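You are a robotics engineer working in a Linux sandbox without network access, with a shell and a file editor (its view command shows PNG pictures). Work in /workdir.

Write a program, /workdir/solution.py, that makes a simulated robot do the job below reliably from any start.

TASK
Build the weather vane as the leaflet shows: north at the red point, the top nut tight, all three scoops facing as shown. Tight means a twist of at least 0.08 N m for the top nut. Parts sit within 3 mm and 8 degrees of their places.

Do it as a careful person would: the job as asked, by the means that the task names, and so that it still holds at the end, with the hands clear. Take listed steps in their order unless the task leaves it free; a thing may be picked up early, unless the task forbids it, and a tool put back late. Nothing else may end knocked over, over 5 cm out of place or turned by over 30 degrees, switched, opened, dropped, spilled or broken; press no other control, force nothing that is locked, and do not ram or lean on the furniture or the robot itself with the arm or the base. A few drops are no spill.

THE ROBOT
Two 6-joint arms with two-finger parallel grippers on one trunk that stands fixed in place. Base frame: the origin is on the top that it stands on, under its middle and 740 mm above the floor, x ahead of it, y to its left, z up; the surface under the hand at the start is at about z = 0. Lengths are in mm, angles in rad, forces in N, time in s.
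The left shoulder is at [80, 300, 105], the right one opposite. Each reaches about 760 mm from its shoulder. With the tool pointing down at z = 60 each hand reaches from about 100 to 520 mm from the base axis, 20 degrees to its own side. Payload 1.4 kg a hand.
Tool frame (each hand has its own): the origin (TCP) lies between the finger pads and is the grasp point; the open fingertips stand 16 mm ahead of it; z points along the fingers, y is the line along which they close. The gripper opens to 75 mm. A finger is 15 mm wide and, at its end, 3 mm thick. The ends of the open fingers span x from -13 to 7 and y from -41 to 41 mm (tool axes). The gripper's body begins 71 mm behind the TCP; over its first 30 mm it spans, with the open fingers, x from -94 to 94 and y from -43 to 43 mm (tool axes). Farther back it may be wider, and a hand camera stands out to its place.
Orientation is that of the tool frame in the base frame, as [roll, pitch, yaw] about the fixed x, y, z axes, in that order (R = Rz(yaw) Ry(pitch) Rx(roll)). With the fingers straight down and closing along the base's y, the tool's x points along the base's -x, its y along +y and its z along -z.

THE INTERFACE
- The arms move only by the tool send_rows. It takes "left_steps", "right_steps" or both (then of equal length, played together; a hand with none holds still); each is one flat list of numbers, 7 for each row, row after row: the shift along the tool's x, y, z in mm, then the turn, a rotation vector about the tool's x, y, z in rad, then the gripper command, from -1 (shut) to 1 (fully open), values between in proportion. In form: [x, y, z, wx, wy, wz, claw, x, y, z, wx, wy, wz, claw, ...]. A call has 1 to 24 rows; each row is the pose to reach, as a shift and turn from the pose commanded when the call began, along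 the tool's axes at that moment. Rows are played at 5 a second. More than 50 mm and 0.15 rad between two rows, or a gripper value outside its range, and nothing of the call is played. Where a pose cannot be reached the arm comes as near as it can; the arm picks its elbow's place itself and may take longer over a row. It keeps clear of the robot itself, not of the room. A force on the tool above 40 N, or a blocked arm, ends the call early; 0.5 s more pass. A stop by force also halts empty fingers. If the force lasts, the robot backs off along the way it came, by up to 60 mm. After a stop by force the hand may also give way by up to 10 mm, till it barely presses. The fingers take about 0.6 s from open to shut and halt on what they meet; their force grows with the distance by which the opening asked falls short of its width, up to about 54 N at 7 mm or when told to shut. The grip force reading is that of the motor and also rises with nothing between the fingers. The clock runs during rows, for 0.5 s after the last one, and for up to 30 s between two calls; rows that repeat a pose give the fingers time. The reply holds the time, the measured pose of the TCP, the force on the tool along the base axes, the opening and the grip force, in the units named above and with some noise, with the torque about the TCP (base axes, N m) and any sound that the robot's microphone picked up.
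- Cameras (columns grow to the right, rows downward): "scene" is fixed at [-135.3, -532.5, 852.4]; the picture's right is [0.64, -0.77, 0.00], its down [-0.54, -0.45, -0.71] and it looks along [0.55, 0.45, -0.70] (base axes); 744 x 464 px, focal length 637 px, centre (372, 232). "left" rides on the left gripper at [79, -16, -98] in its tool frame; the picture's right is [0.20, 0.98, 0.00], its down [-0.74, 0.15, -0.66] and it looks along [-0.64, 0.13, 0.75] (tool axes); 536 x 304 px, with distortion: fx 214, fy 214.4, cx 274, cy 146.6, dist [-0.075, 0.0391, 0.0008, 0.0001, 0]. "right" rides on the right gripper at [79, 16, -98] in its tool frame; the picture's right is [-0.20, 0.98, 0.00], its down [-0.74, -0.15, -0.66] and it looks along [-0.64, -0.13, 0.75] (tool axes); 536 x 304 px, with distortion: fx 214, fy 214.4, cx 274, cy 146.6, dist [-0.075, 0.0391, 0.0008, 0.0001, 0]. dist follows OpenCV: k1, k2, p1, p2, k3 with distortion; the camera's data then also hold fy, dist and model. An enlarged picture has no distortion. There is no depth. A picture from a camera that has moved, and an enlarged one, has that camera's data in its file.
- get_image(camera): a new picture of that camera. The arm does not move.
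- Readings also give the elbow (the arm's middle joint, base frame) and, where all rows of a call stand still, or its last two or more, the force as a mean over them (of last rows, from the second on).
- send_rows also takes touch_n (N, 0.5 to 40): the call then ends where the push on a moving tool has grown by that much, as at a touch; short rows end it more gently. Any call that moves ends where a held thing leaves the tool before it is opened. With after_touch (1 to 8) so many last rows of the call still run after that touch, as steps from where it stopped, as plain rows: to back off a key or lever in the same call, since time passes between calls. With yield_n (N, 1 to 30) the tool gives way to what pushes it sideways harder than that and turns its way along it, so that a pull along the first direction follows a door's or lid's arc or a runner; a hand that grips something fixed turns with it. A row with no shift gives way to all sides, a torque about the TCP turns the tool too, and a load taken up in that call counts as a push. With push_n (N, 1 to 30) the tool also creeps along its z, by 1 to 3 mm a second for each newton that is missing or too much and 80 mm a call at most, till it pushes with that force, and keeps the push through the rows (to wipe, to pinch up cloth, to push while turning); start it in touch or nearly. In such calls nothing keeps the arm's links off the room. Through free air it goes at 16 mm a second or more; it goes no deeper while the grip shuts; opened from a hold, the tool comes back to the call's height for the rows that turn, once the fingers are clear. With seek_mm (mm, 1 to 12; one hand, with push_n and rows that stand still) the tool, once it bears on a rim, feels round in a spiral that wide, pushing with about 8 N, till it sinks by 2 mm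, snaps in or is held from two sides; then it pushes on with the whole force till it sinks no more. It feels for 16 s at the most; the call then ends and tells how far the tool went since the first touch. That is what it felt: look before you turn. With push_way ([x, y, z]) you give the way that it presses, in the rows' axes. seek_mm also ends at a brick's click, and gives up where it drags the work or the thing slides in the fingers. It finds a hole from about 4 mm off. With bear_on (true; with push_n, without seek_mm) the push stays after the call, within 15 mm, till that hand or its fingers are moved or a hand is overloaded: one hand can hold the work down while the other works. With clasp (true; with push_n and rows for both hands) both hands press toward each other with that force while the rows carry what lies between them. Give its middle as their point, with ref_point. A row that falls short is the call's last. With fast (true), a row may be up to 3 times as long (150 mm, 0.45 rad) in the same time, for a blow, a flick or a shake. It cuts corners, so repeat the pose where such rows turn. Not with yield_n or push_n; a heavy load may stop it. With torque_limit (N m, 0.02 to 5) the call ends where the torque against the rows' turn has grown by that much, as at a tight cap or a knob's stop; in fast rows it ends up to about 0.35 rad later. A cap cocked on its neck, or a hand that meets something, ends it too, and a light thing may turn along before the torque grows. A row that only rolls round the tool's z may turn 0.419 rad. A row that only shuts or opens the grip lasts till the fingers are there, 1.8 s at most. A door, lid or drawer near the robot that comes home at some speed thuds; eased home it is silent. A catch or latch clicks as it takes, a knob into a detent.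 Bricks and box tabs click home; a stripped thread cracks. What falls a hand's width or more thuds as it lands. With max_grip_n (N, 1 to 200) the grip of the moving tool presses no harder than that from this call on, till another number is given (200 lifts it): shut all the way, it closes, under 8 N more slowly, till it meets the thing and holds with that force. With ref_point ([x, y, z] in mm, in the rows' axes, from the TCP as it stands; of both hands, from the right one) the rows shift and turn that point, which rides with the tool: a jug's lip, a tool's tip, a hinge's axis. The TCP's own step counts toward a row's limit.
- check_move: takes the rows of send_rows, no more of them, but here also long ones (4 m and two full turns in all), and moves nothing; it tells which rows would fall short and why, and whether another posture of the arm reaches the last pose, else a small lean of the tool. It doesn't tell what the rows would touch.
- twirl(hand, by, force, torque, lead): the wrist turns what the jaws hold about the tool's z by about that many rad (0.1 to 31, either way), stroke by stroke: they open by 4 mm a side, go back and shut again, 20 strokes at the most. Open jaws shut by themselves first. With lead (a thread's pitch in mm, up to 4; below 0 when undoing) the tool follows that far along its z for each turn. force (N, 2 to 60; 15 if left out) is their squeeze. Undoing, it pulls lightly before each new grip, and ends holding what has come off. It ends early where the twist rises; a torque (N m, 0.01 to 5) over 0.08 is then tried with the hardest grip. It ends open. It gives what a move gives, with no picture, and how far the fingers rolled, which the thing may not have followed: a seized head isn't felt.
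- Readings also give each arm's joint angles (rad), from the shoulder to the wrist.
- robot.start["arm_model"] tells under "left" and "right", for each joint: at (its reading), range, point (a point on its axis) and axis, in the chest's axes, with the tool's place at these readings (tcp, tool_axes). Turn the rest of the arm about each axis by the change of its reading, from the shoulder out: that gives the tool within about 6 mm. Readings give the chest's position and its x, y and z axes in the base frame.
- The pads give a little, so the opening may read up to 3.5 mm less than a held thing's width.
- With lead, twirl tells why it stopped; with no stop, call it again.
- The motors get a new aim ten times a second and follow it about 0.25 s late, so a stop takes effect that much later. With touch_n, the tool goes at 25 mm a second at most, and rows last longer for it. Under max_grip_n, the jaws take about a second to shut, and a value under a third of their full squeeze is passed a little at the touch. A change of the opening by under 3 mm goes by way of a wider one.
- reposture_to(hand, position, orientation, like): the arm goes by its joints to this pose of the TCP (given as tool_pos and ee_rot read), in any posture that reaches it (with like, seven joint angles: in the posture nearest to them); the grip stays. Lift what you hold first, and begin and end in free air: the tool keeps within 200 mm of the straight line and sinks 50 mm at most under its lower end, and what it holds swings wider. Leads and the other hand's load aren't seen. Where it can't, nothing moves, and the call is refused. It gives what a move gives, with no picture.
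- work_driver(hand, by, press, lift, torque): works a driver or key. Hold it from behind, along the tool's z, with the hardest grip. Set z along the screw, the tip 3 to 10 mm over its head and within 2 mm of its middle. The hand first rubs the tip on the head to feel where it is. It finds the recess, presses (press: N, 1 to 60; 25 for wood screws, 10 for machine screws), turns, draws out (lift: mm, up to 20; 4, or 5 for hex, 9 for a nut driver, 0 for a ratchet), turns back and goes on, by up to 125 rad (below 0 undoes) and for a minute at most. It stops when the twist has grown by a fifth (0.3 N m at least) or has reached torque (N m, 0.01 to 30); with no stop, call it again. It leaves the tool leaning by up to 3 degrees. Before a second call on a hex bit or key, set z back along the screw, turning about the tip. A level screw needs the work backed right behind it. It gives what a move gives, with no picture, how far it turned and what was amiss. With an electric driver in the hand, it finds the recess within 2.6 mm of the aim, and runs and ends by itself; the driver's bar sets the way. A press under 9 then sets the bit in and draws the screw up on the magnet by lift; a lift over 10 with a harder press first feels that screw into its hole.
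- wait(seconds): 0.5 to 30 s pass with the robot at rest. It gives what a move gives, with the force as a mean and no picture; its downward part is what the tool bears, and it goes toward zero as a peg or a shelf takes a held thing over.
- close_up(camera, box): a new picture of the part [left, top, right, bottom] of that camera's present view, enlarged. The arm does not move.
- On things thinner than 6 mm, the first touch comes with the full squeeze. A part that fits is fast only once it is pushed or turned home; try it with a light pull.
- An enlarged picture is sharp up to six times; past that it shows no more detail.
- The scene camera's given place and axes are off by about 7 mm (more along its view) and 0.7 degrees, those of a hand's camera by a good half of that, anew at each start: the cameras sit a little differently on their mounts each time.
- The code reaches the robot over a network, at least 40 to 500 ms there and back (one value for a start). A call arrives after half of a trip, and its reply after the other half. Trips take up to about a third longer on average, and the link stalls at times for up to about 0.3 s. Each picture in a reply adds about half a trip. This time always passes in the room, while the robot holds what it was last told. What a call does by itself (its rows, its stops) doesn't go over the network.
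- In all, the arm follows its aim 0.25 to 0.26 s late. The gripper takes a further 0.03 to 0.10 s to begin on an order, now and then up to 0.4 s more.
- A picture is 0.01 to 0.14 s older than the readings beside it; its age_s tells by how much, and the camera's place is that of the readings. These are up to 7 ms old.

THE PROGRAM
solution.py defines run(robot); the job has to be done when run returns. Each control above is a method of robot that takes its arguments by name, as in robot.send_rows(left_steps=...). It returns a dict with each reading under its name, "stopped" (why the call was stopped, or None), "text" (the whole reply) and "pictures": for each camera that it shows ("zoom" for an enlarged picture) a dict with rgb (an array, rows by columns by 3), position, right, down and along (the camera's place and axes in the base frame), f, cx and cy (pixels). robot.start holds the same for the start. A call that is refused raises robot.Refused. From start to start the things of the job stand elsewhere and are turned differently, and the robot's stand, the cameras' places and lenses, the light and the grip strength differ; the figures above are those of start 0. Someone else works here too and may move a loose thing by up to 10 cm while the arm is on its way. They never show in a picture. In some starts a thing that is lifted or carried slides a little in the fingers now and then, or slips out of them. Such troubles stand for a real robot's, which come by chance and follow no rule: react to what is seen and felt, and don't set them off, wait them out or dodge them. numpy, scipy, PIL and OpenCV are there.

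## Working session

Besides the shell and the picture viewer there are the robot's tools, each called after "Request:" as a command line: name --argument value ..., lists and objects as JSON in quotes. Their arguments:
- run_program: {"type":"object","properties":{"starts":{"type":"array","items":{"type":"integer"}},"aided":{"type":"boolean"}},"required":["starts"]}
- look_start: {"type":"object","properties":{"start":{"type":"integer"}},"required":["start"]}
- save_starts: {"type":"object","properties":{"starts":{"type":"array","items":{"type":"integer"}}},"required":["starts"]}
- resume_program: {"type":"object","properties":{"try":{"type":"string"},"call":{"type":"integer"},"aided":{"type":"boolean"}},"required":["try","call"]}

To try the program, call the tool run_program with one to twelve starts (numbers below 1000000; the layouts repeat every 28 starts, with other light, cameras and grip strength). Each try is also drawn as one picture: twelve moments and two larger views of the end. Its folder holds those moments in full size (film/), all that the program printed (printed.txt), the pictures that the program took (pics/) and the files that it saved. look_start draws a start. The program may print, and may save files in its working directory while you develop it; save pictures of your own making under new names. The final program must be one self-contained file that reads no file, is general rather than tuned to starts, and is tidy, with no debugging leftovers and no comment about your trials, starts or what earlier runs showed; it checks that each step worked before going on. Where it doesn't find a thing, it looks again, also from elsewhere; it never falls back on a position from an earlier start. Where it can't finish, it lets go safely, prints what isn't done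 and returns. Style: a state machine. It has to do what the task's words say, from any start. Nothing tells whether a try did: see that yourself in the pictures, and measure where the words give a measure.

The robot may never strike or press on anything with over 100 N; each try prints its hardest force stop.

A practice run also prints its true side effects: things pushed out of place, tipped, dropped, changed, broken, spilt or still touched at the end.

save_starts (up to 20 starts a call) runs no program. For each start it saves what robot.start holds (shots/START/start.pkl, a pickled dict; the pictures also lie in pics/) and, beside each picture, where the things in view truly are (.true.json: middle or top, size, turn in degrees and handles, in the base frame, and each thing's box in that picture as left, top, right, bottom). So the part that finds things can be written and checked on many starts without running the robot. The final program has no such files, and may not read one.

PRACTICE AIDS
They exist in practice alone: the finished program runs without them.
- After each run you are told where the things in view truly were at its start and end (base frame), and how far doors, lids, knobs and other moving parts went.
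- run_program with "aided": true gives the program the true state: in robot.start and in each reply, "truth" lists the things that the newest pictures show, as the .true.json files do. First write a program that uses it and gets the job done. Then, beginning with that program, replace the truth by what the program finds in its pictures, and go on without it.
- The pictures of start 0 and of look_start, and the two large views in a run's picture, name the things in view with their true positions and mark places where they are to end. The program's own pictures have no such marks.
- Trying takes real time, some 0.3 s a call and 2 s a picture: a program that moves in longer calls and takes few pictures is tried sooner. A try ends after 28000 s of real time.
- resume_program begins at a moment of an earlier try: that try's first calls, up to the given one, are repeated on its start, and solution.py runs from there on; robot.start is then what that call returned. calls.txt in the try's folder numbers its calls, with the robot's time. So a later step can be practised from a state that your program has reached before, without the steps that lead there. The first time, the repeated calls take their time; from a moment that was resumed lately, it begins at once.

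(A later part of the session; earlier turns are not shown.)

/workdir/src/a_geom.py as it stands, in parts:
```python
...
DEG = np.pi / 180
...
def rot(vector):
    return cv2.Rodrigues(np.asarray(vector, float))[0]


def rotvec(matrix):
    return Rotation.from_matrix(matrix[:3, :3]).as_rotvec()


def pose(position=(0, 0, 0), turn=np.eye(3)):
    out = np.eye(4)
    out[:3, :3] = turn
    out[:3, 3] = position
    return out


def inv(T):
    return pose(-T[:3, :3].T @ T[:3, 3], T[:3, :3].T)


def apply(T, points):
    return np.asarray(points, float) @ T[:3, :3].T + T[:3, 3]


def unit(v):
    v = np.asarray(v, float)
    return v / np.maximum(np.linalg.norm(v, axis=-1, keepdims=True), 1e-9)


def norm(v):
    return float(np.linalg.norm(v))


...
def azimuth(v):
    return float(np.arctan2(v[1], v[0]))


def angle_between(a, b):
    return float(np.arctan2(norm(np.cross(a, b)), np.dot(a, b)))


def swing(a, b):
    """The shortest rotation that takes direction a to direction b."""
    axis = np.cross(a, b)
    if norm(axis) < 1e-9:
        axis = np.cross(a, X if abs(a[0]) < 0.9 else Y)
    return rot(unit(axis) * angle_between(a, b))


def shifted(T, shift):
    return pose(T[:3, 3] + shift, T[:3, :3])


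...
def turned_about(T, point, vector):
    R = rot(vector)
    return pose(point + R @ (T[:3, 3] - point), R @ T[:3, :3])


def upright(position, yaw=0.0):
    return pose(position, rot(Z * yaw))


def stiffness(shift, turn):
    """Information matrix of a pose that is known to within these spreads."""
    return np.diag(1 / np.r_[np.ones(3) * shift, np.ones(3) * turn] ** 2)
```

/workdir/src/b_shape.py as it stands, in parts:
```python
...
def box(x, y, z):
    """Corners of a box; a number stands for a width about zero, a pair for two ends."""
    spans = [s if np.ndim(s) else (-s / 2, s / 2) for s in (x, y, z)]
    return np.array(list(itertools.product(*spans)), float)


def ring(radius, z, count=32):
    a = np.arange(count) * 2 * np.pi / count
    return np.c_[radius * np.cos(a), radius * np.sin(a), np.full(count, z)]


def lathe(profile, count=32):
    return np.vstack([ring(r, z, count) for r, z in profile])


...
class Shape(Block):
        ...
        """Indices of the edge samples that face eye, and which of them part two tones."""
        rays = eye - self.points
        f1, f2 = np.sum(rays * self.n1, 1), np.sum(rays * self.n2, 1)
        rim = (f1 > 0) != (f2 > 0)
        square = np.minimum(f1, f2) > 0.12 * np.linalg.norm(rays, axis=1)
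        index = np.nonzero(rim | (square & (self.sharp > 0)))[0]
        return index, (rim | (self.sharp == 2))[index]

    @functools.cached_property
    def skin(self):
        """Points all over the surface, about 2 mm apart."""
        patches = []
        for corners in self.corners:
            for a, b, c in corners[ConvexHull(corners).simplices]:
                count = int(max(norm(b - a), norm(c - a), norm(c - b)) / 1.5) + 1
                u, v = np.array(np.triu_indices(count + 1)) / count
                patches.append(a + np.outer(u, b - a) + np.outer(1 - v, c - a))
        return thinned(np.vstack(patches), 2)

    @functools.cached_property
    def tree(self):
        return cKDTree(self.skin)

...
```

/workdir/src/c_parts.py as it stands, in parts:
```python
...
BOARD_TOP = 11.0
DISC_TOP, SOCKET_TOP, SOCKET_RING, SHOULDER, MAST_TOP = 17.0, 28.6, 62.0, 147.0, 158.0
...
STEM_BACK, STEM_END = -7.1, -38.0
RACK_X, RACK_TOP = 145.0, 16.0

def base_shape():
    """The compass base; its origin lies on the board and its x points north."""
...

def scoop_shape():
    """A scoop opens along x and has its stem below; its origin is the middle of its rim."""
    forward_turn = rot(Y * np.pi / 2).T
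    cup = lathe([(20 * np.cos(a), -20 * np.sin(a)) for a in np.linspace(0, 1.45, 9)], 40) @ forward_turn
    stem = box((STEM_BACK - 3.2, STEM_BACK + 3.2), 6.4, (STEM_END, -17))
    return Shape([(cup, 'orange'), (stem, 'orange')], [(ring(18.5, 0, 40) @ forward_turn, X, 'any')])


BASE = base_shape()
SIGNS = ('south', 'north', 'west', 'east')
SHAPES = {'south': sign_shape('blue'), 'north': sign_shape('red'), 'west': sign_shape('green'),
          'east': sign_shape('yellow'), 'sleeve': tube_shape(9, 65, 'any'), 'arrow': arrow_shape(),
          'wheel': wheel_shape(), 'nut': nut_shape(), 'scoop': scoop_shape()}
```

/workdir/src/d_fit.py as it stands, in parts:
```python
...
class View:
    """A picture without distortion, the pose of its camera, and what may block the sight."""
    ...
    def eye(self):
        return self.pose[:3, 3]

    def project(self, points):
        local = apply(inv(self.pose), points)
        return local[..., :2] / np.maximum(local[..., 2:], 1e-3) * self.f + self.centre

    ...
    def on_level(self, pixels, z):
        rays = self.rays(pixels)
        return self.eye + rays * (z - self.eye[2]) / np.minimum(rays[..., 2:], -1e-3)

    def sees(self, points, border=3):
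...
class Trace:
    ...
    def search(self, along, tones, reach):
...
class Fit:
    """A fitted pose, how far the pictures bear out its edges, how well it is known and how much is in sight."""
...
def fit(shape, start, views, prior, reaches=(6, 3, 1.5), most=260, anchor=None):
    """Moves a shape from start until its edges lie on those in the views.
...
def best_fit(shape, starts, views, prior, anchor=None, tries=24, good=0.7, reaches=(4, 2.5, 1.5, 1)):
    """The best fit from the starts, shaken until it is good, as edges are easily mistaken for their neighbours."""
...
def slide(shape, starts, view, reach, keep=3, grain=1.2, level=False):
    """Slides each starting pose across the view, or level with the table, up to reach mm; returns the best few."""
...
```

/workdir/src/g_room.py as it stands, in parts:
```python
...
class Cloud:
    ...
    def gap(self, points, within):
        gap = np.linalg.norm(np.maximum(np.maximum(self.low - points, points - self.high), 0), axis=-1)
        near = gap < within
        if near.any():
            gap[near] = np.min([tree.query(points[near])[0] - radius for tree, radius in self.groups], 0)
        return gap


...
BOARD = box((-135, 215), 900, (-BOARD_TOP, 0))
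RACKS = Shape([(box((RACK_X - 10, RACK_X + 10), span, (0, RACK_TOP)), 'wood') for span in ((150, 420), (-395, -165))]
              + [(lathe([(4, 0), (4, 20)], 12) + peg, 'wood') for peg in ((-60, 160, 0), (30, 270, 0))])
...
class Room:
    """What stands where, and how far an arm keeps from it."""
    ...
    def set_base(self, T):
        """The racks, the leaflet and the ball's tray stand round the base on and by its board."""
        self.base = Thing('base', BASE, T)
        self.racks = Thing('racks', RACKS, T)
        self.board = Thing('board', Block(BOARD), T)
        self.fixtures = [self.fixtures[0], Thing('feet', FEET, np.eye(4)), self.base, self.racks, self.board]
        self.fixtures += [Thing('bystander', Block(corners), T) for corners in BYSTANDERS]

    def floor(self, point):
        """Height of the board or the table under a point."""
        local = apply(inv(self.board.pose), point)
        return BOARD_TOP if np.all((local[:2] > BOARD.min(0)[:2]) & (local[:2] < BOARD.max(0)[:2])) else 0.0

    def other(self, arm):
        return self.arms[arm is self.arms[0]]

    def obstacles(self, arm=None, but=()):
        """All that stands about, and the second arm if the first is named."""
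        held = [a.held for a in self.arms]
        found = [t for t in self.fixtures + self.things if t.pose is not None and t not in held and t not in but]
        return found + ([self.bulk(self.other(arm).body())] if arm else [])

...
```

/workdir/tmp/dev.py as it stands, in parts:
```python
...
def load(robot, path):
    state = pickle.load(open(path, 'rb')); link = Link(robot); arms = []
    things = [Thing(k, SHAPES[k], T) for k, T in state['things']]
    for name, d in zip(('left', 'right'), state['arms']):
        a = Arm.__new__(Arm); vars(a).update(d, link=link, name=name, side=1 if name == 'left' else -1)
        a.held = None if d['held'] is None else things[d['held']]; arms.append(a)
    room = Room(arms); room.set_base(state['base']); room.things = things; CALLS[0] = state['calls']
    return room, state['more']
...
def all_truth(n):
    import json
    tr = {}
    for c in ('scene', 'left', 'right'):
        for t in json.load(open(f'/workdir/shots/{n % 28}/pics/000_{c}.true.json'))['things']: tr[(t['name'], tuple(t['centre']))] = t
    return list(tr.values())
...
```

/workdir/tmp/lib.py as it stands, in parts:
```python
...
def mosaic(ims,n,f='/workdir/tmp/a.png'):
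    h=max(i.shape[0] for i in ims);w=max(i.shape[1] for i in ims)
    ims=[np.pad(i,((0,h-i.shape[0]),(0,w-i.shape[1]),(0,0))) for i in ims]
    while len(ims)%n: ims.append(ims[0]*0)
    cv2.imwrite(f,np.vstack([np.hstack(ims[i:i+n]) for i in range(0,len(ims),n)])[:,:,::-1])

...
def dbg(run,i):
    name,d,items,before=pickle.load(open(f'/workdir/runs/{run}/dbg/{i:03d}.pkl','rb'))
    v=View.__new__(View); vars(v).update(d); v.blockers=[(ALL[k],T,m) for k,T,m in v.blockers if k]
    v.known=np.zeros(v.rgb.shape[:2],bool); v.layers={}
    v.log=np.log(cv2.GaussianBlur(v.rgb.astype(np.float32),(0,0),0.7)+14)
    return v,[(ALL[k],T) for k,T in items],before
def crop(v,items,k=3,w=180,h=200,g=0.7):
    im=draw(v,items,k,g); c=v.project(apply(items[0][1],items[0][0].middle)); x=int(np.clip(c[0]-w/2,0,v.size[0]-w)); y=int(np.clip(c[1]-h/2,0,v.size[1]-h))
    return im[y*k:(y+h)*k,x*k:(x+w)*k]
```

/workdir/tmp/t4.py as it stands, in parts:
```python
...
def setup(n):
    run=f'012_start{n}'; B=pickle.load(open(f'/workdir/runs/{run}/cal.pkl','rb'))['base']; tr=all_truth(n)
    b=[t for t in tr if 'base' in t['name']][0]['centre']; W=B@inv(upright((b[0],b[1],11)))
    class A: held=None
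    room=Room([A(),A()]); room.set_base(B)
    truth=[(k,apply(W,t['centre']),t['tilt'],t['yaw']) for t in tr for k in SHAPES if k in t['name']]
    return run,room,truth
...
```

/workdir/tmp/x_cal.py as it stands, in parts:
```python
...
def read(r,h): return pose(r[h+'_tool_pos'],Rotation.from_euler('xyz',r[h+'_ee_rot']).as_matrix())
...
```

```bash
cd /workdir
cat > src/i_find.py <<'EOF'


# ---------------------------------------------------------------- finding the loose parts

# The colours of the parts against grey, as log(red / green) and log(blue / green).
HUES = {'scoop': (0.72, -0.98), 'nut': (-0.34, 0.48), 'north': (0.75, -0.06), 'south': (-0.26, 0.41),
        'east': (0.2, -0.98), 'west': (-0.43, -0.31)}
NEAREST, FARTHEST, WIDEST = 90.0, 650.0, 630.0


@functools.cache
def rests(kind, fallen=True):
    """The rotations in which a part may stand about, and lie about if it has fallen."""
    if kind == 'scoop':
        ways = [(pitch, 0, 360, 15) for pitch in (-75, -54, -105, 0, 90)] + [(-50, roll, 360, 20) for roll in (-60, 60)]
    elif kind in SIGNS:
        ways = [(0, 0, 180, 12), (90, 0, 360, 10), (0, 90, 360, 12), (0, 180, 180, 12)]
    else:
        ways = {'sleeve': [(0, 0, 1, 1), (90, 0, 180, 7.5)], 'nut': [(0, 0, 1, 1), (180, 0, 1, 1), (90, 0, 360, 20)],
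                'arrow': [(0, 0, 360, 5), (0, 90, 360, 5), (0, -90, 360, 5)],
                'wheel': [(0, 0, 120, 5), (180, 0, 120, 5)]}[kind]
    return [rot(Z * yaw * DEG) @ rot(Y * pitch * DEG) @ rot(X * roll * DEG)
            for pitch, roll, period, step in ways[:None if fallen else 1] for yaw in np.arange(0, period, step)]


def laid(shape, turn, place):
    """The pose of a shape, so turned, that has its middle above a place and its lowest point level with it."""
    corners = np.vstack(shape.corners) @ turn.T
    return pose(place - np.r_[(turn @ shape.middle)[:2], corners[:, 2].min()], turn)


def hue_match(view, kind):
    """Which pixels have a part's colour."""
    chroma = view.log[..., ::2] - view.log[..., 1:2]
    plain = np.abs(chroma).max(2) < 0.25
    chroma = chroma - (np.median(chroma[plain], 0) if plain.mean() > 0.1 else 0)
    hue = np.array(HUES[kind])
    along = chroma @ hue / (hue @ hue)
    return (along > 0.5) & (np.abs(chroma @ [-hue[1], hue[0]]) / (hue @ hue) < 0.33 * along)


def colour_share(view, kind, T):
    """How much of the part's outline, at this pose, is filled with its colour."""
    shape = SHAPES[kind]
    points = apply(T, np.vstack([c.mean(0) + share * (c - c.mean(0)) for c in shape.corners for share in (0.6, 0.8)]))
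    pixels = view.project(points[view.sees(points)]).round().astype(int)
    if not len(pixels):
        return 0.0
    if kind in HUES:
        return float(hue_match(view, kind)[pixels[:, 1], pixels[:, 0]].mean())
    colours = view.log[pixels[:, 1], pixels[:, 0]]
    lightness = colours.mean(1) - np.median(view.log)
    return float(np.mean((np.ptp(colours, axis=1) < 0.35) & (lightness < -0.2 if kind == 'arrow' else lightness > -0.7)))


def mask_known(room, view, but=()):
    """Marks the pixels that show what is known already, or no part of the table."""
    width, height = view.size
    pixels = np.stack(np.meshgrid(np.arange(1, width, 3), np.arange(1, height, 3)), -1)
    points = view.on_level(pixels.reshape(-1, 2), BOARD_TOP)
    usual = view.blockers, view.balls
    view.blockers = [(t.shape, t.pose, 3) for t in room.obstacles(but=[room.board, *but])]
    view.balls = view.balls + [0, 0, 0, 2.5]
    free = view.sees(points) & (points[:, 0] > NEAREST - 30) & (points[:, 0] < FARTHEST + 30)
    free &= np.abs(points[:, 1] - room.board.pose[1, 3]) < WIDEST
    view.blockers, view.balls = usual
    known = cv2.morphologyEx((~free).reshape(pixels.shape[:2]).astype(np.uint8), cv2.MORPH_CLOSE, np.ones((3, 3)))
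    view.known = cv2.dilate(cv2.resize(known, (width, height), interpolation=cv2.INTER_NEAREST), np.ones((5, 5))) > 0
    view.layers = {}


def coloured_leads(view, kind):
    """Places where a patch of a part's colour lies."""
    patches = cv2.morphologyEx((hue_match(view, kind) & ~view.known).astype(np.uint8), cv2.MORPH_CLOSE, np.ones((5, 5)))
    _, _, stats, middles = cv2.connectedComponentsWithStats(patches)
    places = view.on_level(middles[1:], 28)
    areas = stats[1:, cv2.CC_STAT_AREA] * ((places - view.eye) @ view.pose[:3, 2] / view.f) ** 2
    return [places[i] for i in np.argsort(-areas) if 110 < areas[i] < 6000][:4]


def plain_leads(room, view, kind, fallen):
    """Places where the outline of a part without colour suits the edges that nothing else explains."""
    edges = np.max([view.edges(1.0, 0, sector) for sector in range(0, 8, 2)], 0) > 0.45
    points = view.on_level(np.argwhere(edges)[:, ::-1], 20)
    local = np.abs(apply(inv(room.board.pose), points) - room.board.shape.middle) - room.board.shape.half
    points = points[(np.abs(local[:, :2].max(1)) > 10) & (np.linalg.norm(points - view.eye, axis=1) < 600)]
    cells, counts = np.unique(np.round(points[:, :2] / 80), axis=0, return_counts=True)
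    found, shape = [], SHAPES[kind]
    for cell in 80 * cells[np.argsort(-counts)[:min(8, np.sum(counts > 25))]]:
        place = np.r_[cell, room.floor(np.r_[cell, 0])]
        found += slide(shape, [laid(shape, turn, place) for turn in rests(kind, fallen)], view, 52, 1, 2.0, True)
    places = []
    for lead in sorted(found, key=lambda f: -f.score):
        place = apply(lead.pose, shape.middle)
        if lead.score > 0.33 and all(norm(place - other) > 25 for other in places):
            places.append(place)
    return places[:2]


def at_rest(room, shape, T, eye):
    """T moved along the line of sight until the part lies on what is under it, and what that tells of its pose."""
    sight = unit(apply(T, shape.middle) - eye)
    for _ in range(2):
        corners = apply(T, np.vstack(shape.corners))
        T = shifted(T, sight * (corners[:, 2] - room.floor(corners)).min() / max(-sight[2], 0.3))
    propped = np.ptp([room.floor(corners + 8 * way) for way in (X, -X, Y, -Y)]) > 0
    propped |= min(t.shape.gap(apply(inv(t.pose), corners), 10).min() for t in (room.racks, room.base)) < 8
    tilt = 20 if shape is SHAPES['scoop'] else 8 if propped else 1.5
    return T, stiffness((8, 8, 6 if propped else 3 if tilt > 8 else 1.5), np.array([tilt, tilt, 15]) * DEG)


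def identify(room, view, kind, place, reach, guesses=()):
    """The best fit of a part, in whatever way it lies, near a place in a view."""
    shape, starts = SHAPES[kind], []
    for turn in rests(kind):
        T = laid(shape, turn, np.r_[place[:2], room.floor(place)])
        middle = apply(T, shape.middle)
        starts.append(shifted(T, view.on_level(view.project(place), middle[2]) - middle))
    starts = slide(shape, starts, view, reach, 8, 1.5, True) + slide(shape, guesses, view, reach, 1, 1.5, True)
    fits = []
    for start in starts:
        T, prior = at_rest(room, shape, start.pose, view.eye)
        fits.append(fit(shape, T, [view], prior, (5, 3, 1.5, 1)))
    if not fits:
        return Fit(np.eye(4))
    T = max(fits, key=lambda f: f.score * min(1, f.share / 0.8)).pose
    if kind == 'scoop':
        mirrored = turned_about(T, T[:3, 3], 2 * rotvec(swing(T[:3, 0], unit(view.eye - T[:3, 3]))))
        starts = [P @ pose(turn=rot(X * spin * DEG)) for P in (T, mirrored) for spin in range(0, 360, 10)]
        starts = [T] + [start.pose for start in slide(shape, starts, view, 1, 4, 1.0)]
        T = max((fit(shape, P, [view], stiffness(3, 12 * DEG), (3, 1.5, 1)) for P in starts), key=lambda f: f.score).pose
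    anchor, prior = at_rest(room, shape, T, view.eye)
    found = best_fit(shape, [T, anchor], [view], prior, anchor, 12)
    found.info = found.info + prior
    return found
EOF
python3 - <<'EOF'
import re
p='/workdir/src/g_room.py'; s=open(p).read()
old=s[s.index("    def floor(self, point):"):s.index("    def other(self, arm):")]
new='''    def floor(self, points):
        """Height of the compass disc, the board or the table under points."""
        local = apply(inv(self.board.pose), points)[..., :2]
        board = np.all((local > BOARD.min(0)[:2]) & (local < BOARD.max(0)[:2]), -1)
        disc = np.linalg.norm(points[..., :2] - self.base.pose[:2, 3], axis=-1) < 79
        return BOARD_TOP * board + DISC_TOP * disc

'''
s=s.replace(old,new); open(p,'w').write(s)
EOF
cat > tmp/t6.py <<'EOF'
exec(open('/workdir/tmp/t4.py').read().split("if __name__")[0])
ims=[]
for n in map(int,sys.argv[2:]):
    run,room,truth=setup(n); V=[dbg(run,i)[0] for i in range(1,21)]
    for k,c,tilt,yaw in truth:
        if k not in sys.argv[1].split(',') and sys.argv[1]!='all': continue
        pts=c+box(*(3*[np.max(SHAPES[k].half)*1.6]))
        ok=[(v.f/norm(c-v.eye),i) for i,v in enumerate(V) if v.sees(pts).mean()>.8 and i%5]
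        if not ok: print(n,k,'no view'); continue
        v=V[max(ok)[1]]; t=time.time()
        f=identify(room,v,k,c+[6,-5,0],16)
        print(n,k,'%.1fs d%d px/mm %.1f sc %.2f sh %.2f col %.2f'%(time.time()-t,norm(c-v.eye),max(ok)[0],f.score,f.share,colour_share(v,k,f.pose)),apply(f.pose,SHAPES[k].middle)-c,'tilt %d/%d yaw %d/%d'%(angle_between(f.pose[:3,2],Z)/DEG,tilt,azimuth(f.pose[:3,1])/DEG,yaw))
        ims.append(crop(v,[(SHAPES[k],f.pose)],1,150,150))
mosaic(ims,10)
EOF
python3 tmp/t6.py all 0 8
```

```text
numpy/_core/fromnumeric.py:3860: RuntimeWarning: Mean of empty slice.
  return _methods._mean(a, axis=axis, dtype=dtype,
numpy/_core/_methods.py:144: RuntimeWarning: invalid value encountered in scalar divide
  ret = ret.dtype.type(ret / rcount)
Traceback (most recent call last):
  File "/workdir/tmp/t6.py", line 11, in <module>
    f=identify(room,v,k,c+[6,-5,0],16)
  File "/workdir/src/i_find.py", line 119, in identify
    starts = slide(shape, starts, view, reach, 8, 1.5, True) + slide(shape, guesses, view, reach, 1, 1.5, True)
                                                               ~~~~~^^^^^^^^^^^^^^^^^^^^^^^^^^^^^^^^^^^^^^^^^^^
  File "/workdir/src/d_fit.py", line 213, in slide
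    shrink = min(1.0, 1.25 ** round(np.log(depth / view.f / grain) / np.log(1.25)))
                              ~~~~~^^^^^^^^^^^^^^^^^^^^^^^^^^^^^^^^^^^^^^^^^^^^^^^
ValueError: cannot convert float NaN to integer
```

```bash
cd /workdir; python3 - <<'EOF'
p='/workdir/src/i_find.py'; s=open(p).read()
s=s.replace("def identify(room, view, kind, place, reach, guesses=()):","def identify(room, view, kind, place, reach):")
s=s.replace("""    starts = slide(shape, starts, view, reach, 8, 1.5, True) + slide(shape, guesses, view, reach, 1, 1.5, True)
    fits = []
    for start in starts:
""","""    fits = []
    for start in slide(shape, starts, view, reach, 8, 1.5, True):
""")
open(p,'w').write(s)
EOF
OMP_NUM_THREADS=1 python3 tmp/t6.py all 0 8
```

```text
0 north 0.5s d397 px/mm 1.4 sc 0.66 sh 1.00 col 1.00 [ 8.46  2.18 -2.54] tilt 160/0 yaw -88/-90
0 east 0.3s d415 px/mm 1.3 sc 0.50 sh 0.72 col 0.78 [11.49 -2.98 -2.71] tilt 176/0 yaw -90/-90
0 south 0.3s d394 px/mm 1.5 sc 0.64 sh 0.75 col 1.00 [ 8.24 -1.36 -3.1 ] tilt 162/0 yaw -90/-90
0 west 0.3s d425 px/mm 1.3 sc 0.45 sh 1.00 col 0.83 [ 18.27 -15.57  -8.99] tilt 101/0 yaw 154/-90
0 sleeve 0.3s d439 px/mm 0.9 sc 0.46 sh 1.00 col 1.00 [ 2.7  -2.55 -0.34] tilt 0/0 yaw 88/-12
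0 arrow no view
0 wheel no view
0 scoop 0.8s d323 px/mm 1.5 sc 0.47 sh 1.00 col 0.98 [0.23 0.92 0.78] tilt 76/75 yaw -101/78
0 scoop 0.9s d342 px/mm 1.6 sc 0.47 sh 1.00 col 0.95 [0.34 0.01 0.16] tilt 76/75 yaw -62/117
0 scoop no view
0 nut 0.2s d449 px/mm 1.1 sc 0.66 sh 1.00 col 1.00 [-0.13  1.1   0.04] tilt 0/0 yaw 90/-34
8 north 0.3s d401 px/mm 1.6 sc 0.68 sh 0.76 col 1.00 [ 7.62  1.79 -2.09] tilt 156/0 yaw 93/-90
8 east 0.4s d388 px/mm 1.4 sc 0.52 sh 0.73 col 0.82 [11.29  3.74 -4.94] tilt 166/0 yaw -86/-90
8 south 0.4s d395 px/mm 1.7 sc 0.55 sh 1.00 col 1.00 [ 7.96 -1.41 -2.72] tilt 157/0 yaw 90/-90
8 west 0.4s d378 px/mm 1.5 sc 0.54 sh 0.70 col 0.90 [ 8.74 -0.41 -1.47] tilt 167/0 yaw -89/-90
8 sleeve 0.3s d443 px/mm 1.1 sc 0.41 sh 1.00 col 1.00 [-0.08  1.36  0.17] tilt 89/90 yaw -87/91
8 arrow no view
8 wheel 0.5s d398 px/mm 1.3 sc 0.49 sh 0.90 col 0.96 [-2.03  8.38 -0.31] tilt 179/0 yaw 108/-162
8 scoop 0.8s d347 px/mm 1.6 sc 0.49 sh 1.00 col 0.96 [ 1.11 -0.43  0.15] tilt 76/75 yaw -29/150
8 scoop no view
8 scoop 0.8s d520 px/mm 1.6 sc 0.62 sh 1.00 col 0.91 [ 2.22 -1.63 -2.56] tilt 72/73 yaw 132/-48
8 nut 0.2s d414 px/mm 1.2 sc 0.69 sh 1.00 col 1.00 [ 0.75  1.69 -0.03] tilt 0/0 yaw 85/-43
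```

View /workdir/tmp/a.png

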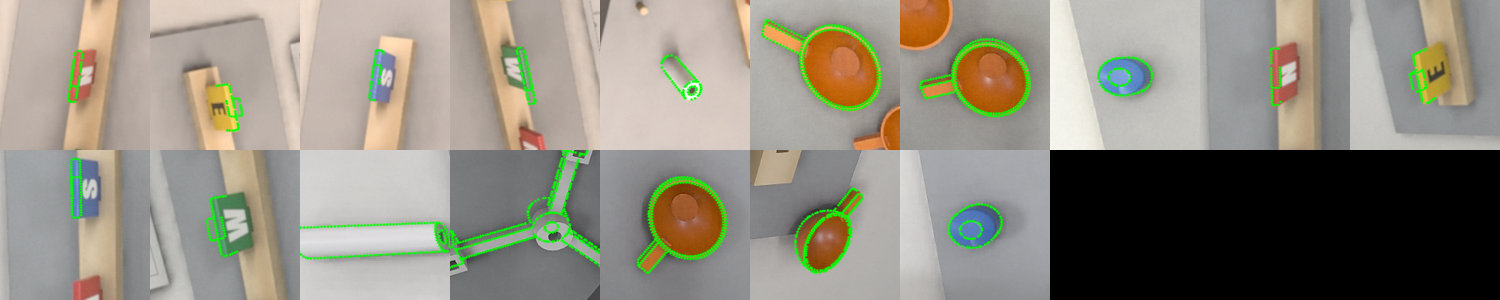

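```bash
cd /workdir; python3 - <<'EOF'
p='/workdir/src/i_find.py'; s=open(p).read()
a=s.index("@functools.cache\ndef rests"); b=s.index("def laid(")
s=s[:a]+'''# The ways in which a part may stand or lie: pitch, roll, period and step of its yaw in degrees, and how odd it is.
RESTS = {'scoop': [(-75, 0, 360, 15, 0), (-54, 0, 360, 15, 0), (-105, 0, 360, 15, 0), (0, 0, 360, 15, 0),
                   (90, 0, 360, 15, 0.03), (-40, -70, 360, 20, 0.03), (-40, 70, 360, 20, 0.03)],
         'sleeve': [(0, 0, 1, 1, 0), (90, 0, 180, 7.5, 0)],
         'nut': [(0, 0, 1, 1, 0), (180, 0, 1, 1, 0.04), (90, 0, 360, 20, 0.04)],
         'arrow': [(0, 0, 360, 5, 0), (180, 0, 360, 5, 0.04), (0, 90, 360, 5, 0.04), (0, -90, 360, 5, 0.04)],
         'wheel': [(0, 0, 120, 5, 0), (180, 0, 120, 5, 0.06)],
         **dict.fromkeys(SIGNS, [(0, 0, 180, 12, 0), (90, 0, 360, 10, 0.02), (55, 0, 360, 15, 0.06),
                                 (0, 90, 360, 12, 0.08), (0, 180, 180, 12, 0.1)])}


@functools.cache
def turns_of(rest):
    pitch, roll, period, step, _ = rest
    return [rot(Z * yaw * DEG) @ rot(Y * pitch * DEG) @ rot(X * roll * DEG) for yaw in np.arange(0, period, step)]


'''+s[b:]
a=s.index("def colour_share"); b=s.index("def mask_known")
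s=s[:a]+'''def silhouette(view, shape, T):
    mask = np.zeros(view.known.shape, np.uint8)
    for corners in shape.corners:
        pixels = np.clip(view.project(apply(T, corners)), -5000, 5000).round().astype(np.int32)
        cv2.fillConvexPoly(mask, cv2.convexHull(pixels), 1)
    return mask > 0


def colour_share(view, kind, T):
    """How much of what is in sight of a part, at this pose, has its colour."""
    points = apply(T, SHAPES[kind].core)
    pixels = view.project(points[view.sees(points)]).round().astype(int)
    if not len(pixels):
        return 0.0
    if kind in HUES:
        return float(hue_match(view, kind)[pixels[:, 1], pixels[:, 0]].mean())
    colours = view.log[pixels[:, 1], pixels[:, 0]]
    lightness = colours.mean(1) - np.median(view.log)
    return float(np.mean((np.ptp(colours, axis=1) < 0.35) & (lightness < -0.2 if kind == 'arrow' else lightness > -0.7)))


def overflow(view, kind, T):
    """How much of the part's colour lies just outside its outline at this pose."""
    if kind not in HUES:
        return 0.0
    outside = cv2.distanceTransform((~silhouette(view, SHAPES[kind], T)).astype(np.uint8), cv2.DIST_L2, 3)
    outside *= (T[:3, 3] - view.eye) @ view.pose[:3, 2] / view.f
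    rim = (outside > 1.5) & (outside < 5) & ~view.known
    return float(hue_match(view, kind)[rim].mean()) if rim.any() else 0.0


'''+s[b:]
a=s.index("def hue_match"); b=s.index("def silhouette")
s=s[:a]+'''def hue_match(view, kind):
    """Which pixels have a part's colour."""
    if kind not in view.layers:
        chroma = view.log[..., ::2] - view.log[..., 1:2]
        plain = np.abs(chroma).max(2) < 0.25
        chroma = chroma - (np.median(chroma[plain], 0) if plain.mean() > 0.1 else 0)
        hue = np.array(HUES[kind])
        along = chroma @ hue / (hue @ hue)
        view.layers[kind] = (along > 0.5) & (np.abs(chroma @ [-hue[1], hue[0]]) / (hue @ hue) < 0.33 * along)
    return view.layers[kind]


'''+s[b:]
s=s.replace("""    found, shape = [], SHAPES[kind]
    for cell""","""    found, shape = [], SHAPES[kind]
    turns = [turn for rest in RESTS[kind] if fallen or not rest[4] for turn in turns_of(rest)]
    for cell""").replace("for turn in rests(kind, fallen)]","for turn in turns]")
s=s[:s.index("def at_rest")]+'''def in_rack(room, T):
    """Whether a part stands upright in a slot of the racks."""
    return T[2, 2] > 0.96 and abs(apply(inv(room.racks.pose), T[:3, 3])[0] - RACK_X) < 11 and \\
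        room.racks.shape.gap(apply(inv(room.racks.pose), np.r_[T[:2, 3], BOARD_TOP + RACK_TOP][None]), 10)[0] < 2


def at_rest(room, shape, T, eye):
    """T moved along the line of sight until the part lies on what is under it, and what that tells of its pose."""
    sight, plugged = unit(apply(T, shape.middle) - eye), in_rack(room, T)
    for _ in range(2):
        corners = apply(T, np.vstack(shape.corners))
        T = shifted(T, sight * (corners[:, 2] - room.floor(corners) - RACK_FLOOR * plugged).min() / max(-sight[2], 0.3))
    propped = np.ptp([room.floor(corners + 8 * way) for way in (X, -X, Y, -Y)]) > 0
    propped |= min(t.shape.gap(apply(inv(t.pose), corners), 10).min() for t in (room.racks, room.base)) < 8
    height, tilt = (2.5, 3) if plugged else (6, 8) if propped else (1.5, 1.5)
    if shape is SHAPES['scoop']:
        height, tilt = max(height, 3), 20
    return T, stiffness((8, 8, height), np.array([tilt, tilt, 15]) * DEG)


def identify(room, view, kind, place, reach):
    """The best fit of a part, in whatever way it lies, near a place in a view."""
    shape, fits = SHAPES[kind], []
    for rest in RESTS[kind]:
        starts = [laid(shape, turn, np.r_[place[:2], room.floor(place)]) for turn in turns_of(rest)]
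        middle = apply(starts[0], shape.middle)
        starts = [shifted(T, view.on_level(view.project(place), middle[2]) - middle) for T in starts]
        for start in slide(shape, starts, view, reach, 2 if rest[4] else 3, 1.5, True):
            T, prior = at_rest(room, shape, start.pose, view.eye)
            found = best_fit(shape, [T], [view], prior, tries=0 if rest[4] else 2, reaches=(5, 3, 1.5, 1))
            fits.append((found.score * min(1, found.share / 0.6) - rest[4] - 0.6 * overflow(view, kind, found.pose), found))
    if not fits:
        return Fit(np.eye(4))
    T = max(fits, key=lambda pair: pair[0])[1].pose
    if kind == 'scoop':
        mirrored = turned_about(T, T[:3, 3], 2 * rotvec(swing(T[:3, 0], unit(view.eye - T[:3, 3]))))
        starts = [P @ pose(turn=rot(X * spin * DEG)) for P in (T, mirrored) for spin in range(0, 360, 10)]
        starts = [T] + [start.pose for start in slide(shape, starts, view, 1, 4, 1.0)]
        T = max((fit(shape, P, [view], stiffness(3, 12 * DEG), (3, 1.5, 1)) for P in starts), key=lambda f: f.score).pose
    anchor, prior = at_rest(room, shape, T, view.eye)
    found = best_fit(shape, [T, anchor], [view], prior, anchor, 12)
    return Fit(found.pose, found.score, found.info + prior, found.share)
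'''
open(p,'w').write(s)
p='/workdir/src/c_parts.py'; s=open(p).read()
s=s.replace("RACK_X, RACK_TOP = 145.0, 16.0","RACK_X, RACK_FLOOR, RACK_TOP = 145.0, 4.0, 16.0"); open(p,'w').write(s)
p='/workdir/src/b_shape.py'; s=open(p).read()
s=s.replace('''    @functools.cached_property
    def tree(self):''','''    @functools.cached_property
    def core(self):
        """Points well inside the solids."""
        return np.vstack([c.mean(0) + share * (c - c.mean(0)) for c in self.corners for share in (0.6, 0.8)])

    @functools.cached_property
    def tree(self):'''); open(p,'w').write(s)
EOF
sed -i "s/col %.2f'%(time.time()-t,norm(c-v.eye),max(ok)\[0\],f.score,f.share,colour_share(v,k,f.pose))/col %.2f ov %.2f'%(time.time()-t,norm(c-v.eye),max(ok)[0],f.score,f.share,colour_share(v,k,f.pose),overflow(v,k,f.pose))/" tmp/t6.py
export OMP_NUM_THREADS=1; (python3 tmp/t6.py all 0 8 2 3 5 6 > tmp/o1.txt &  python3 tmp/t6.py all 7 10 13 17 19 25 > tmp/o2.txt; wait); cat tmp/o1.txt tmp/o2.txt | python3 -c "
import sys,re,numpy as np
ok={}
for l in sys.stdin:
    if 'no view' in l: continue
    d=np.array(re.search(r'\[(.*)\]',l).group(1).split(),float); t=list(map(int,re.search(r'tilt (\d+)/(\d+)',l).groups())); k=l.split()[1]
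    good=np.linalg.norm(d)<6 and abs(t[0]-t[1])<8
    ok.setdefault(k,[]).append(float(l.split()[7]) if good else -1)
    if not good: print(l.rstrip())
for k,v in ok.items(): print(k,sorted(v))
"
```

```text
0 west 0.5s d425 px/mm 1.3 sc 0.49 sh 0.59 col 0.66 ov 0.00 [10.44  0.22 -8.97] tilt 93/0 yaw -62/-90
0 scoop 1.2s d323 px/mm 1.5 sc 0.47 sh 0.83 col 0.98 ov 0.04 [ 3.47 12.24 13.38] tilt 50/75 yaw 8/78
8 east 0.5s d388 px/mm 1.4 sc 0.63 sh 0.54 col 0.81 ov 0.00 [  6.77   8.22 -10.53] tilt 88/0 yaw 12/-90
8 wheel 0.5s d398 px/mm 1.3 sc 0.49 sh 0.90 col 0.96 ov 0.00 [-2.03  8.38 -0.31] tilt 179/0 yaw 108/-162
2 north 0.5s d377 px/mm 1.5 sc 0.64 sh 0.61 col 0.78 ov 0.00 [ 6.12 -9.1  -7.24] tilt 87/0 yaw -13/-90
2 south 0.5s d398 px/mm 1.5 sc 0.60 sh 0.60 col 0.72 ov 0.00 [ 10.28 -14.95 -10.54] tilt 91/0 yaw 21/-90
2 scoop 1.2s d372 px/mm 1.3 sc 0.48 sh 0.97 col 0.95 ov 0.04 [-8.31  6.97 12.36] tilt 31/75 yaw 54/125
3 wheel 0.5s d343 px/mm 1.3 sc 0.49 sh 1.00 col 0.97 ov 0.00 [0.41 2.23 0.45] tilt 179/0 yaw -175/-86
3 scoop 1.3s d447 px/mm 1.3 sc 0.70 sh 1.00 col 0.98 ov 0.00 [ 5.44  2.57 -4.36] tilt 2/0 yaw 83/-97
3 scoop 1.5s d477 px/mm 1.1 sc 0.67 sh 1.00 col 0.95 ov 0.00 [ 7.98 -3.14 -2.26] tilt 0/0 yaw 96/-85
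5 east 0.6s d433 px/mm 1.1 sc 0.59 sh 0.57 col 0.81 ov 0.00 [  7.39 -11.4   -8.45] tilt 89/0 yaw -11/-90
5 wheel 0.5s d349 px/mm 1.5 sc 0.44 sh 1.00 col 0.95 ov 0.00 [-0.96 -3.72  0.02] tilt 178/0 yaw 165/-105
5 scoop 1.5s d497 px/mm 1.1 sc 0.59 sh 1.00 col 0.88 ov 0.00 [ 19.09 -14.95   0.98] tilt 84/75 yaw -149/70
5 scoop 1.2s d417 px/mm 1.2 sc 0.59 sh 1.00 col 0.98 ov 0.02 [10.55  3.56 -7.62] tilt 21/0 yaw 52/-128
6 west 0.5s d402 px/mm 1.2 sc 0.59 sh 0.57 col 0.78 ov 0.03 [ 9.04 -1.96 -9.81] tilt 88/0 yaw 163/-90
6 scoop 1.3s d442 px/mm 1.1 sc 0.52 sh 0.88 col 0.93 ov 0.04 [-7.09  9.1  -0.9 ] tilt 100/76 yaw -80/-174
6 scoop 1.3s d402 px/mm 1.4 sc 0.59 sh 0.70 col 0.99 ov 0.01 [ 7.26 -1.7  -6.38] tilt 11/0 yaw 91/-90
7 scoop 1.2s d428 px/mm 1.1 sc 0.53 sh 1.00 col 0.92 ov 0.00 [0.47 3.13 8.68] tilt 59/75 yaw 11/8
7 scoop 1.2s d472 px/mm 1.3 sc 0.63 sh 1.00 col 0.98 ov 0.00 [13.56 -1.21 -0.91] tilt 169/0 yaw -88/-88
10 west 0.5s d437 px/mm 1.1 sc 0.63 sh 0.64 col 0.78 ov 0.00 [ 9.62 -9.61 -9.54] tilt 90/0 yaw 96/-90
10 wheel 0.5s d438 px/mm 1.1 sc 0.38 sh 1.00 col 0.97 ov 0.00 [ 1.68 -0.94 -1.29] tilt 173/0 yaw -168/-78
10 scoop 1.2s d485 px/mm 1.3 sc 0.61 sh 1.00 col 0.90 ov 0.02 [8.47 4.54 0.87] tilt 84/75 yaw 74/65
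10 scoop 1.3s d441 px/mm 1.4 sc 0.52 sh 1.00 col 0.94 ov 0.04 [8.66 2.77 0.7 ] tilt 83/75 yaw 37/166
10 scoop 1.1s d518 px/mm 1.2 sc 0.66 sh 1.00 col 0.98 ov 0.02 [ 8.09 -0.17 -3.53] tilt 25/0 yaw 27/-153
13 scoop 1.3s d445 px/mm 1.4 sc 0.65 sh 1.00 col 0.97 ov 0.00 [ 4.96  0.48 -6.25] tilt 2/0 yaw 110/-70
13 scoop 1.4s d459 px/mm 1.2 sc 0.54 sh 1.00 col 0.84 ov 0.00 [ 4.82 -3.53 -2.41] tilt 74/75 yaw -3/176
13 scoop 1.4s d394 px/mm 1.1 sc 0.57 sh 0.98 col 0.87 ov 0.00 [ 3.22 -3.74 -4.08] tilt 74/75 yaw -32/145
17 scoop 1.3s d503 px/mm 1.4 sc 0.55 sh 1.00 col 0.86 ov 0.00 [ 0.39 -5.59 -4.26] tilt 73/75 yaw 28/-151
17 scoop 1.3s d447 px/mm 1.2 sc 0.62 sh 1.00 col 0.93 ov 0.00 [ 0.36 -5.29 -0.46] tilt 64/75 yaw 144/144
19 sleeve 0.3s d417 px/mm 1.1 sc 0.68 sh 1.00 col 0.97 ov 0.00 [ 3.23  1.63 10.41] tilt 0/0 yaw 94/-95
19 wheel 0.6s d343 px/mm 1.3 sc 0.51 sh 1.00 col 0.99 ov 0.00 [ 0.91  1.48 -1.2 ] tilt 179/0 yaw -146/-57
25 scoop 1.3s d415 px/mm 1.2 sc 0.55 sh 1.00 col 0.71 ov 0.01 [-0.5  -1.41  8.77] tilt 123/75 yaw -42/-46
25 scoop 1.2s d412 px/mm 1.2 sc 0.56 sh 0.93 col 0.90 ov 0.05 [ 6.28 13.6   5.36] tilt 107/75 yaw -87/-168
north [-1, 0.66, 0.7, 0.71, 0.74, 0.74, 0.76, 0.77, 0.77, 0.81, 0.81, 0.83]
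east [-1, -1, 0.6, 0.61, 0.62, 0.64, 0.64, 0.66, 0.66, 0.71, 0.71]
south [-1, 0.71, 0.74, 0.76, 0.77, 0.78, 0.78, 0.78, 0.79, 0.84, 0.85, 0.86]
west [-1, -1, -1, 0.59, 0.68, 0.7, 0.71, 0.74, 0.75, 0.77, 0.79]
sleeve [-1, 0.4, 0.41, 0.46, 0.57, 0.64, 0.7, 0.71, 0.71, 0.72, 0.78, 0.83]
scoop [-1, -1, -1, -1, -1, -1, -1, -1, -1, -1, -1, -1, -1, -1, -1, -1, -1, -1, -1, -1, 0.42, 0.47, 0.49, 0.57, 0.62, 0.64]
nut [0.57, 0.57, 0.58, 0.58, 0.6, 0.63, 0.63, 0.64, 0.66, 0.66, 0.69, 0.7]
wheel [-1, -1, -1, -1, -1]
arrow [0.38, 0.64]
```

```bash
cd /workdir; ls runs/006_start12 runs/006_start12/pics | head -30; sed -n 1,30p tmp/dims.py; python3 - <<'EOF'
import pickle
d=pickle.load(open('/workdir/runs/006_start12/parts.pkl','rb'))
print(type(d),len(d)); x=d[0] if isinstance(d,list) else list(d.items())[0]; print([type(i) for i in x])
EOF
```

```text
runs/006_start12:
calls.txt
film
film.png
parts.pkl
pics
printed.txt
solution.py

runs/006_start12/pics:
000_left.json
000_left.png
000_right.json
000_right.png
000_scene.json
000_scene.png
001_zoom.json
001_zoom.png
002_zoom.json
002_zoom.png
003_zoom.json
003_zoom.png
004_zoom.json
004_zoom.png
005_zoom.json
005_zoom.png
006_zoom.json
006_zoom.png
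007_zoom.json
007_zoom.png
exec(open('/workdir/tmp/lib.py').read())
exec(open('/workdir/tmp/models0.py').read())
L={s:[x for x in pickle.load(open(f'runs/006_start{s}/parts.pkl','rb')) if x[1] is not None] for s in (12,27,15,18)}
def starts(name,t):
    c=np.array(t['centre']);y=t['yaw']*DEG
    if name=='base': return [pose([c[0],c[1],11])]
    if name=='sign': return [pose([c[0],c[1],15])]
    if name in('nut','sleeve'): return [pose([c[0],c[1],11])]
    if name=='wheel': return [upright([c[0],c[1],11],a) for a in np.arange(0,120,3)*DEG]
    if name=='arrow': return [upright([c[0],c[1],11],y+a) for a in (0,np.pi)]
    if name=='scoop':
        out=[]
        for a in np.arange(0,360,10)*DEG:
            R=rot(Z*a)@rot(-Y*t['tilt']*DEG); out.append(pose(c-R@[-10,0,-9],R))
        return out
SETS=dict(base=[(12,9),(12,10),(15,8),(15,9),(18,8),(18,9),(27,10)],sign=[(12,0),(15,0),(27,0),(18,0)],nut=[(12,7),(15,7),(27,7),(18,7)],sleeve=[(12,1),(15,1),(27,1),(18,1)],
 wheel=[(12,3),(15,3),(27,3),(18,3)],arrow=[(15,2),(27,2),(18,2)],scoop=[(12,5),(12,6),(15,4),(15,5),(18,4),(18,6)])
def run(name,P,free,rounds=(1.0,0.5,0.25,0.12)):
    mk=globals()['m_'+name];sh=mk(P);obs=[]
    for s,i in SETS[name]:
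        t,p=L[s][i];v=View(p)
        c=slide(sh,starts(name,t),v,28,3)
        pr=stiffness(8,0.15 if name=='scoop' else [0.012,0.012,0.03])
        f=max((fit(sh,x.pose,[v],pr) for x in c),key=lambda f:f.score);obs.append([v,f.pose,pr,f.pose])
    def cost(P,step,upd=False):
        sh=mk(P);tot=0
        for o in obs:
            tr=Trace(sh,o[1],o[0],2.5,900);T=o[1]
            if not tr.count: continue
            b=max(0.8,step*tr.scale*0.7)
<class 'list'> 11
[<class 'dict'>, <class 'dict'>]
```

```bash
cd /workdir; cat > tmp/t7.py <<'EOF'
exec(open('/workdir/tmp/t4.py').read().split("if __name__")[0])
ims=[]; kinds=sys.argv[1].split(','); out=[]
for s in (12,27,15,18):
    tr=all_truth(s); b=[t for t in tr if 'base' in t['name']][0]['centre']
    class A: held=None
    room=Room([A(),A()]); room.set_base(upright((b[0],b[1],11)))
    for t,p in pickle.load(open(f'runs/006_start{s}/parts.pkl','rb')):
        k=[k for k in kinds if k in t['name']]
        if p is None or not k: continue
        k=k[0]; v=View(p); c=np.array(t['centre']); v.blockers=[(RACKS,room.racks.pose,0.5)]
        f=identify(room,v,k,c,25); out.append((k,v,f.pose,t))
        print(s,k,'d%d px/mm %.1f sc %.2f col %.2f ov %.2f'%(norm(c-v.eye),v.f/norm(c-v.eye),f.score,colour_share(v,k,f.pose),overflow(v,k,f.pose)),apply(f.pose,SHAPES[k].middle)-c,'tilt %d/%d yaw %d/%d'%(angle_between(f.pose[:3,2],Z)/DEG,t['tilt'],azimuth(f.pose[:3,1])/DEG,t['yaw']))
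        ims.append(crop(v,[(SHAPES[k],f.pose)],1,300 if k=='scoop' else 500,300))
pickle.dump(out,open('tmp/t7.pkl','wb'))
mosaic(ims,5 if k=='scoop' else 3)
EOF
python3 tmp/t7.py scoop
```

```text
12 scoop d1021 px/mm 3.7 sc 0.49 col 0.79 ov 0.00 [18.77  8.77  1.9 ] tilt 87/76 yaw -78/76
12 scoop d873 px/mm 4.4 sc 0.68 col 0.94 ov 0.00 [14.22  6.46  2.76] tilt 0/0 yaw -40/140
12 scoop d784 px/mm 4.9 sc 0.62 col 0.82 ov 0.00 [13.75  5.51  2.33] tilt 110/111 yaw -105/75
27 scoop d1288 px/mm 2.8 sc 0.26 col 0.14 ov 0.00 [-12.28  -8.26   4.02] tilt 100/75 yaw -115/-139
27 scoop d1304 px/mm 2.8 sc 0.56 col 0.62 ov 0.07 [ -3.16 -21.68   0.56] tilt 77/75 yaw -120/36
27 scoop d1388 px/mm 2.6 sc 0.32 col 0.89 ov 0.15 [  6.62 -35.2   -1.49] tilt 27/0 yaw -109/-174
15 scoop d1250 px/mm 3.1 sc 0.58 col 0.98 ov 0.00 [ 7.99 21.3  -3.95] tilt 0/0 yaw 123/-57
15 scoop d1238 px/mm 3.1 sc 0.55 col 0.96 ov 0.00 [ 7.69 21.66 -1.67] tilt 110/111 yaw -58/121
15 scoop d1299 px/mm 2.9 sc 0.24 col 0.00 ov 0.00 [ 33.05 -12.21   2.46] tilt 46/75 yaw 19/119
18 scoop d1141 px/mm 2.9 sc 0.54 col 0.94 ov 0.00 [5.92 8.75 2.55] tilt 55/54 yaw 45/-134
18 scoop d1038 px/mm 3.2 sc 0.50 col 0.83 ov 0.00 [5.78 7.73 0.31] tilt 76/75 yaw 145/-35
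18 scoop d998 px/mm 3.3 sc 0.51 col 0.36 ov 0.00 [4.71 4.15 4.13] tilt 55/54 yaw -11/170
```

View /workdir/tmp/a.png

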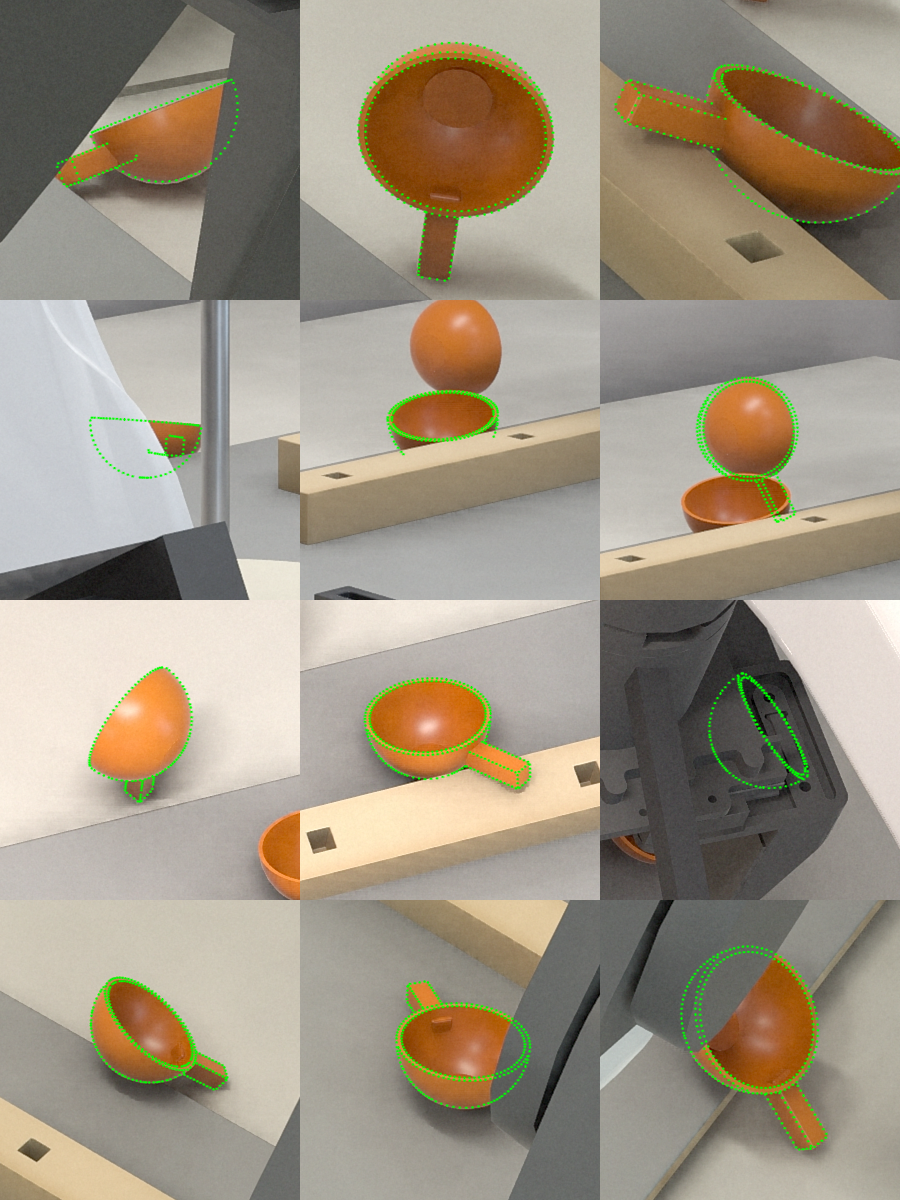

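```bash
cd /workdir; python3 - <<'EOF'
p='/workdir/src/c_parts.py'; s=open(p).read()
a=s.index("def scoop_shape"); b=s.index("BASE = base_shape()")
s=s[:a]+'''class Scoop(Shape):
    """A scoop opens along x and has its stem below; its origin is the middle of its rim."""

    def __init__(self, DR=7.2, DX=-17.0):
        forward_turn = rot(Y * np.pi / 2).T
        cup = lathe([(20 * np.cos(a), -20 * np.sin(a)) for a in np.linspace(0, 1.45, 9)], 40) @ forward_turn
        stem = box((STEM_BACK - 3.2, STEM_BACK + 3.2), 6.4, (STEM_END, -17))
        rings = [(ring(radius, depth, 40) @ forward_turn, X, 'any') for radius, depth in ((18.5, 0), (DR, DX))]
        super().__init__([(cup, 'orange'), (stem, 'orange')], rings, 1.0)

    def hides(self, eye, points, margin=0.0):
        """The inside of the cup is in sight through its mouth."""
        mouth = eye + (points - eye) * eye[0] / np.maximum(eye[0] - points[:, :1], 1e-6)
        inside = (eye[0] > 0) & (np.linalg.norm(points, axis=1) < 19.2) & (np.linalg.norm(mouth, axis=1) < 18)
        return super().hides(eye, points, margin) & ~inside


'''+s[b:]
s=s.replace("'scoop': scoop_shape()","'scoop': Scoop()"); open(p,'w').write(s)
EOF
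cat > tmp/t8.py <<'EOF'
exec(open('/workdir/tmp/t4.py').read().split("if __name__")[0])
L=pickle.load(open('tmp/t7.pkl','rb')); obs=[L[1][1:3]]
for n,c in ((0,(317,-227)),(0,(361,-262)),(8,(341,-255)),(7,(271,-51)),(19,(375,-117)),(25,(343,-58))):
    run,room,truth=setup(n); V=[dbg(run,i)[0] for i in range(1,21)]
    k,cc,tilt,yaw=min(truth,key=lambda t:norm(t[1][:2]-c)); pts=cc+box(45,45,45)
    v=V[max((v.f/norm(cc-v.eye),i) for i,v in enumerate(V) if v.sees(pts).mean()>.8 and i%5)[1]]
    obs.append((v,laid(SHAPES['scoop'],rot(Z*(yaw+90)*DEG)@rot(-Y*tilt*DEG),np.r_[cc[:2],11])))
for DR in (6.6,7.0,7.4,7.8):
    print(DR,[np.round(np.mean([best_fit(Scoop(DR,DX),[T],[v],stiffness(3,1*DEG),tries=4).score for v,T in obs]),3) for DX in (-16,-16.6,-17.2,-17.8,-18.4)])
sh=SHAPES['scoop']; ims=[]
for v,T in obs:
    f=best_fit(sh,[T],[v],stiffness(3,2*DEG),tries=4); print(f.score); k=1 if v.f>3000 else 3
    ims.append(crop(v,[(sh,f.pose)],k,300//k,300//k))
mosaic(ims,4)
EOF
python3 tmp/t8.py
```

```text
Traceback (most recent call last):
  File "/workdir/tmp/t8.py", line 6, in <module>
    v=V[max((v.f/norm(cc-v.eye),i) for i,v in enumerate(V) if v.sees(pts).mean()>.8 and i%5)[1]]
        ~~~^^^^^^^^^^^^^^^^^^^^^^^^^^^^^^^^^^^^^^^^^^^^^^^^^^^^^^^^^^^^^^^^^^^^^^^^^^^^^^^^^
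ValueError: max() iterable argument is empty
```

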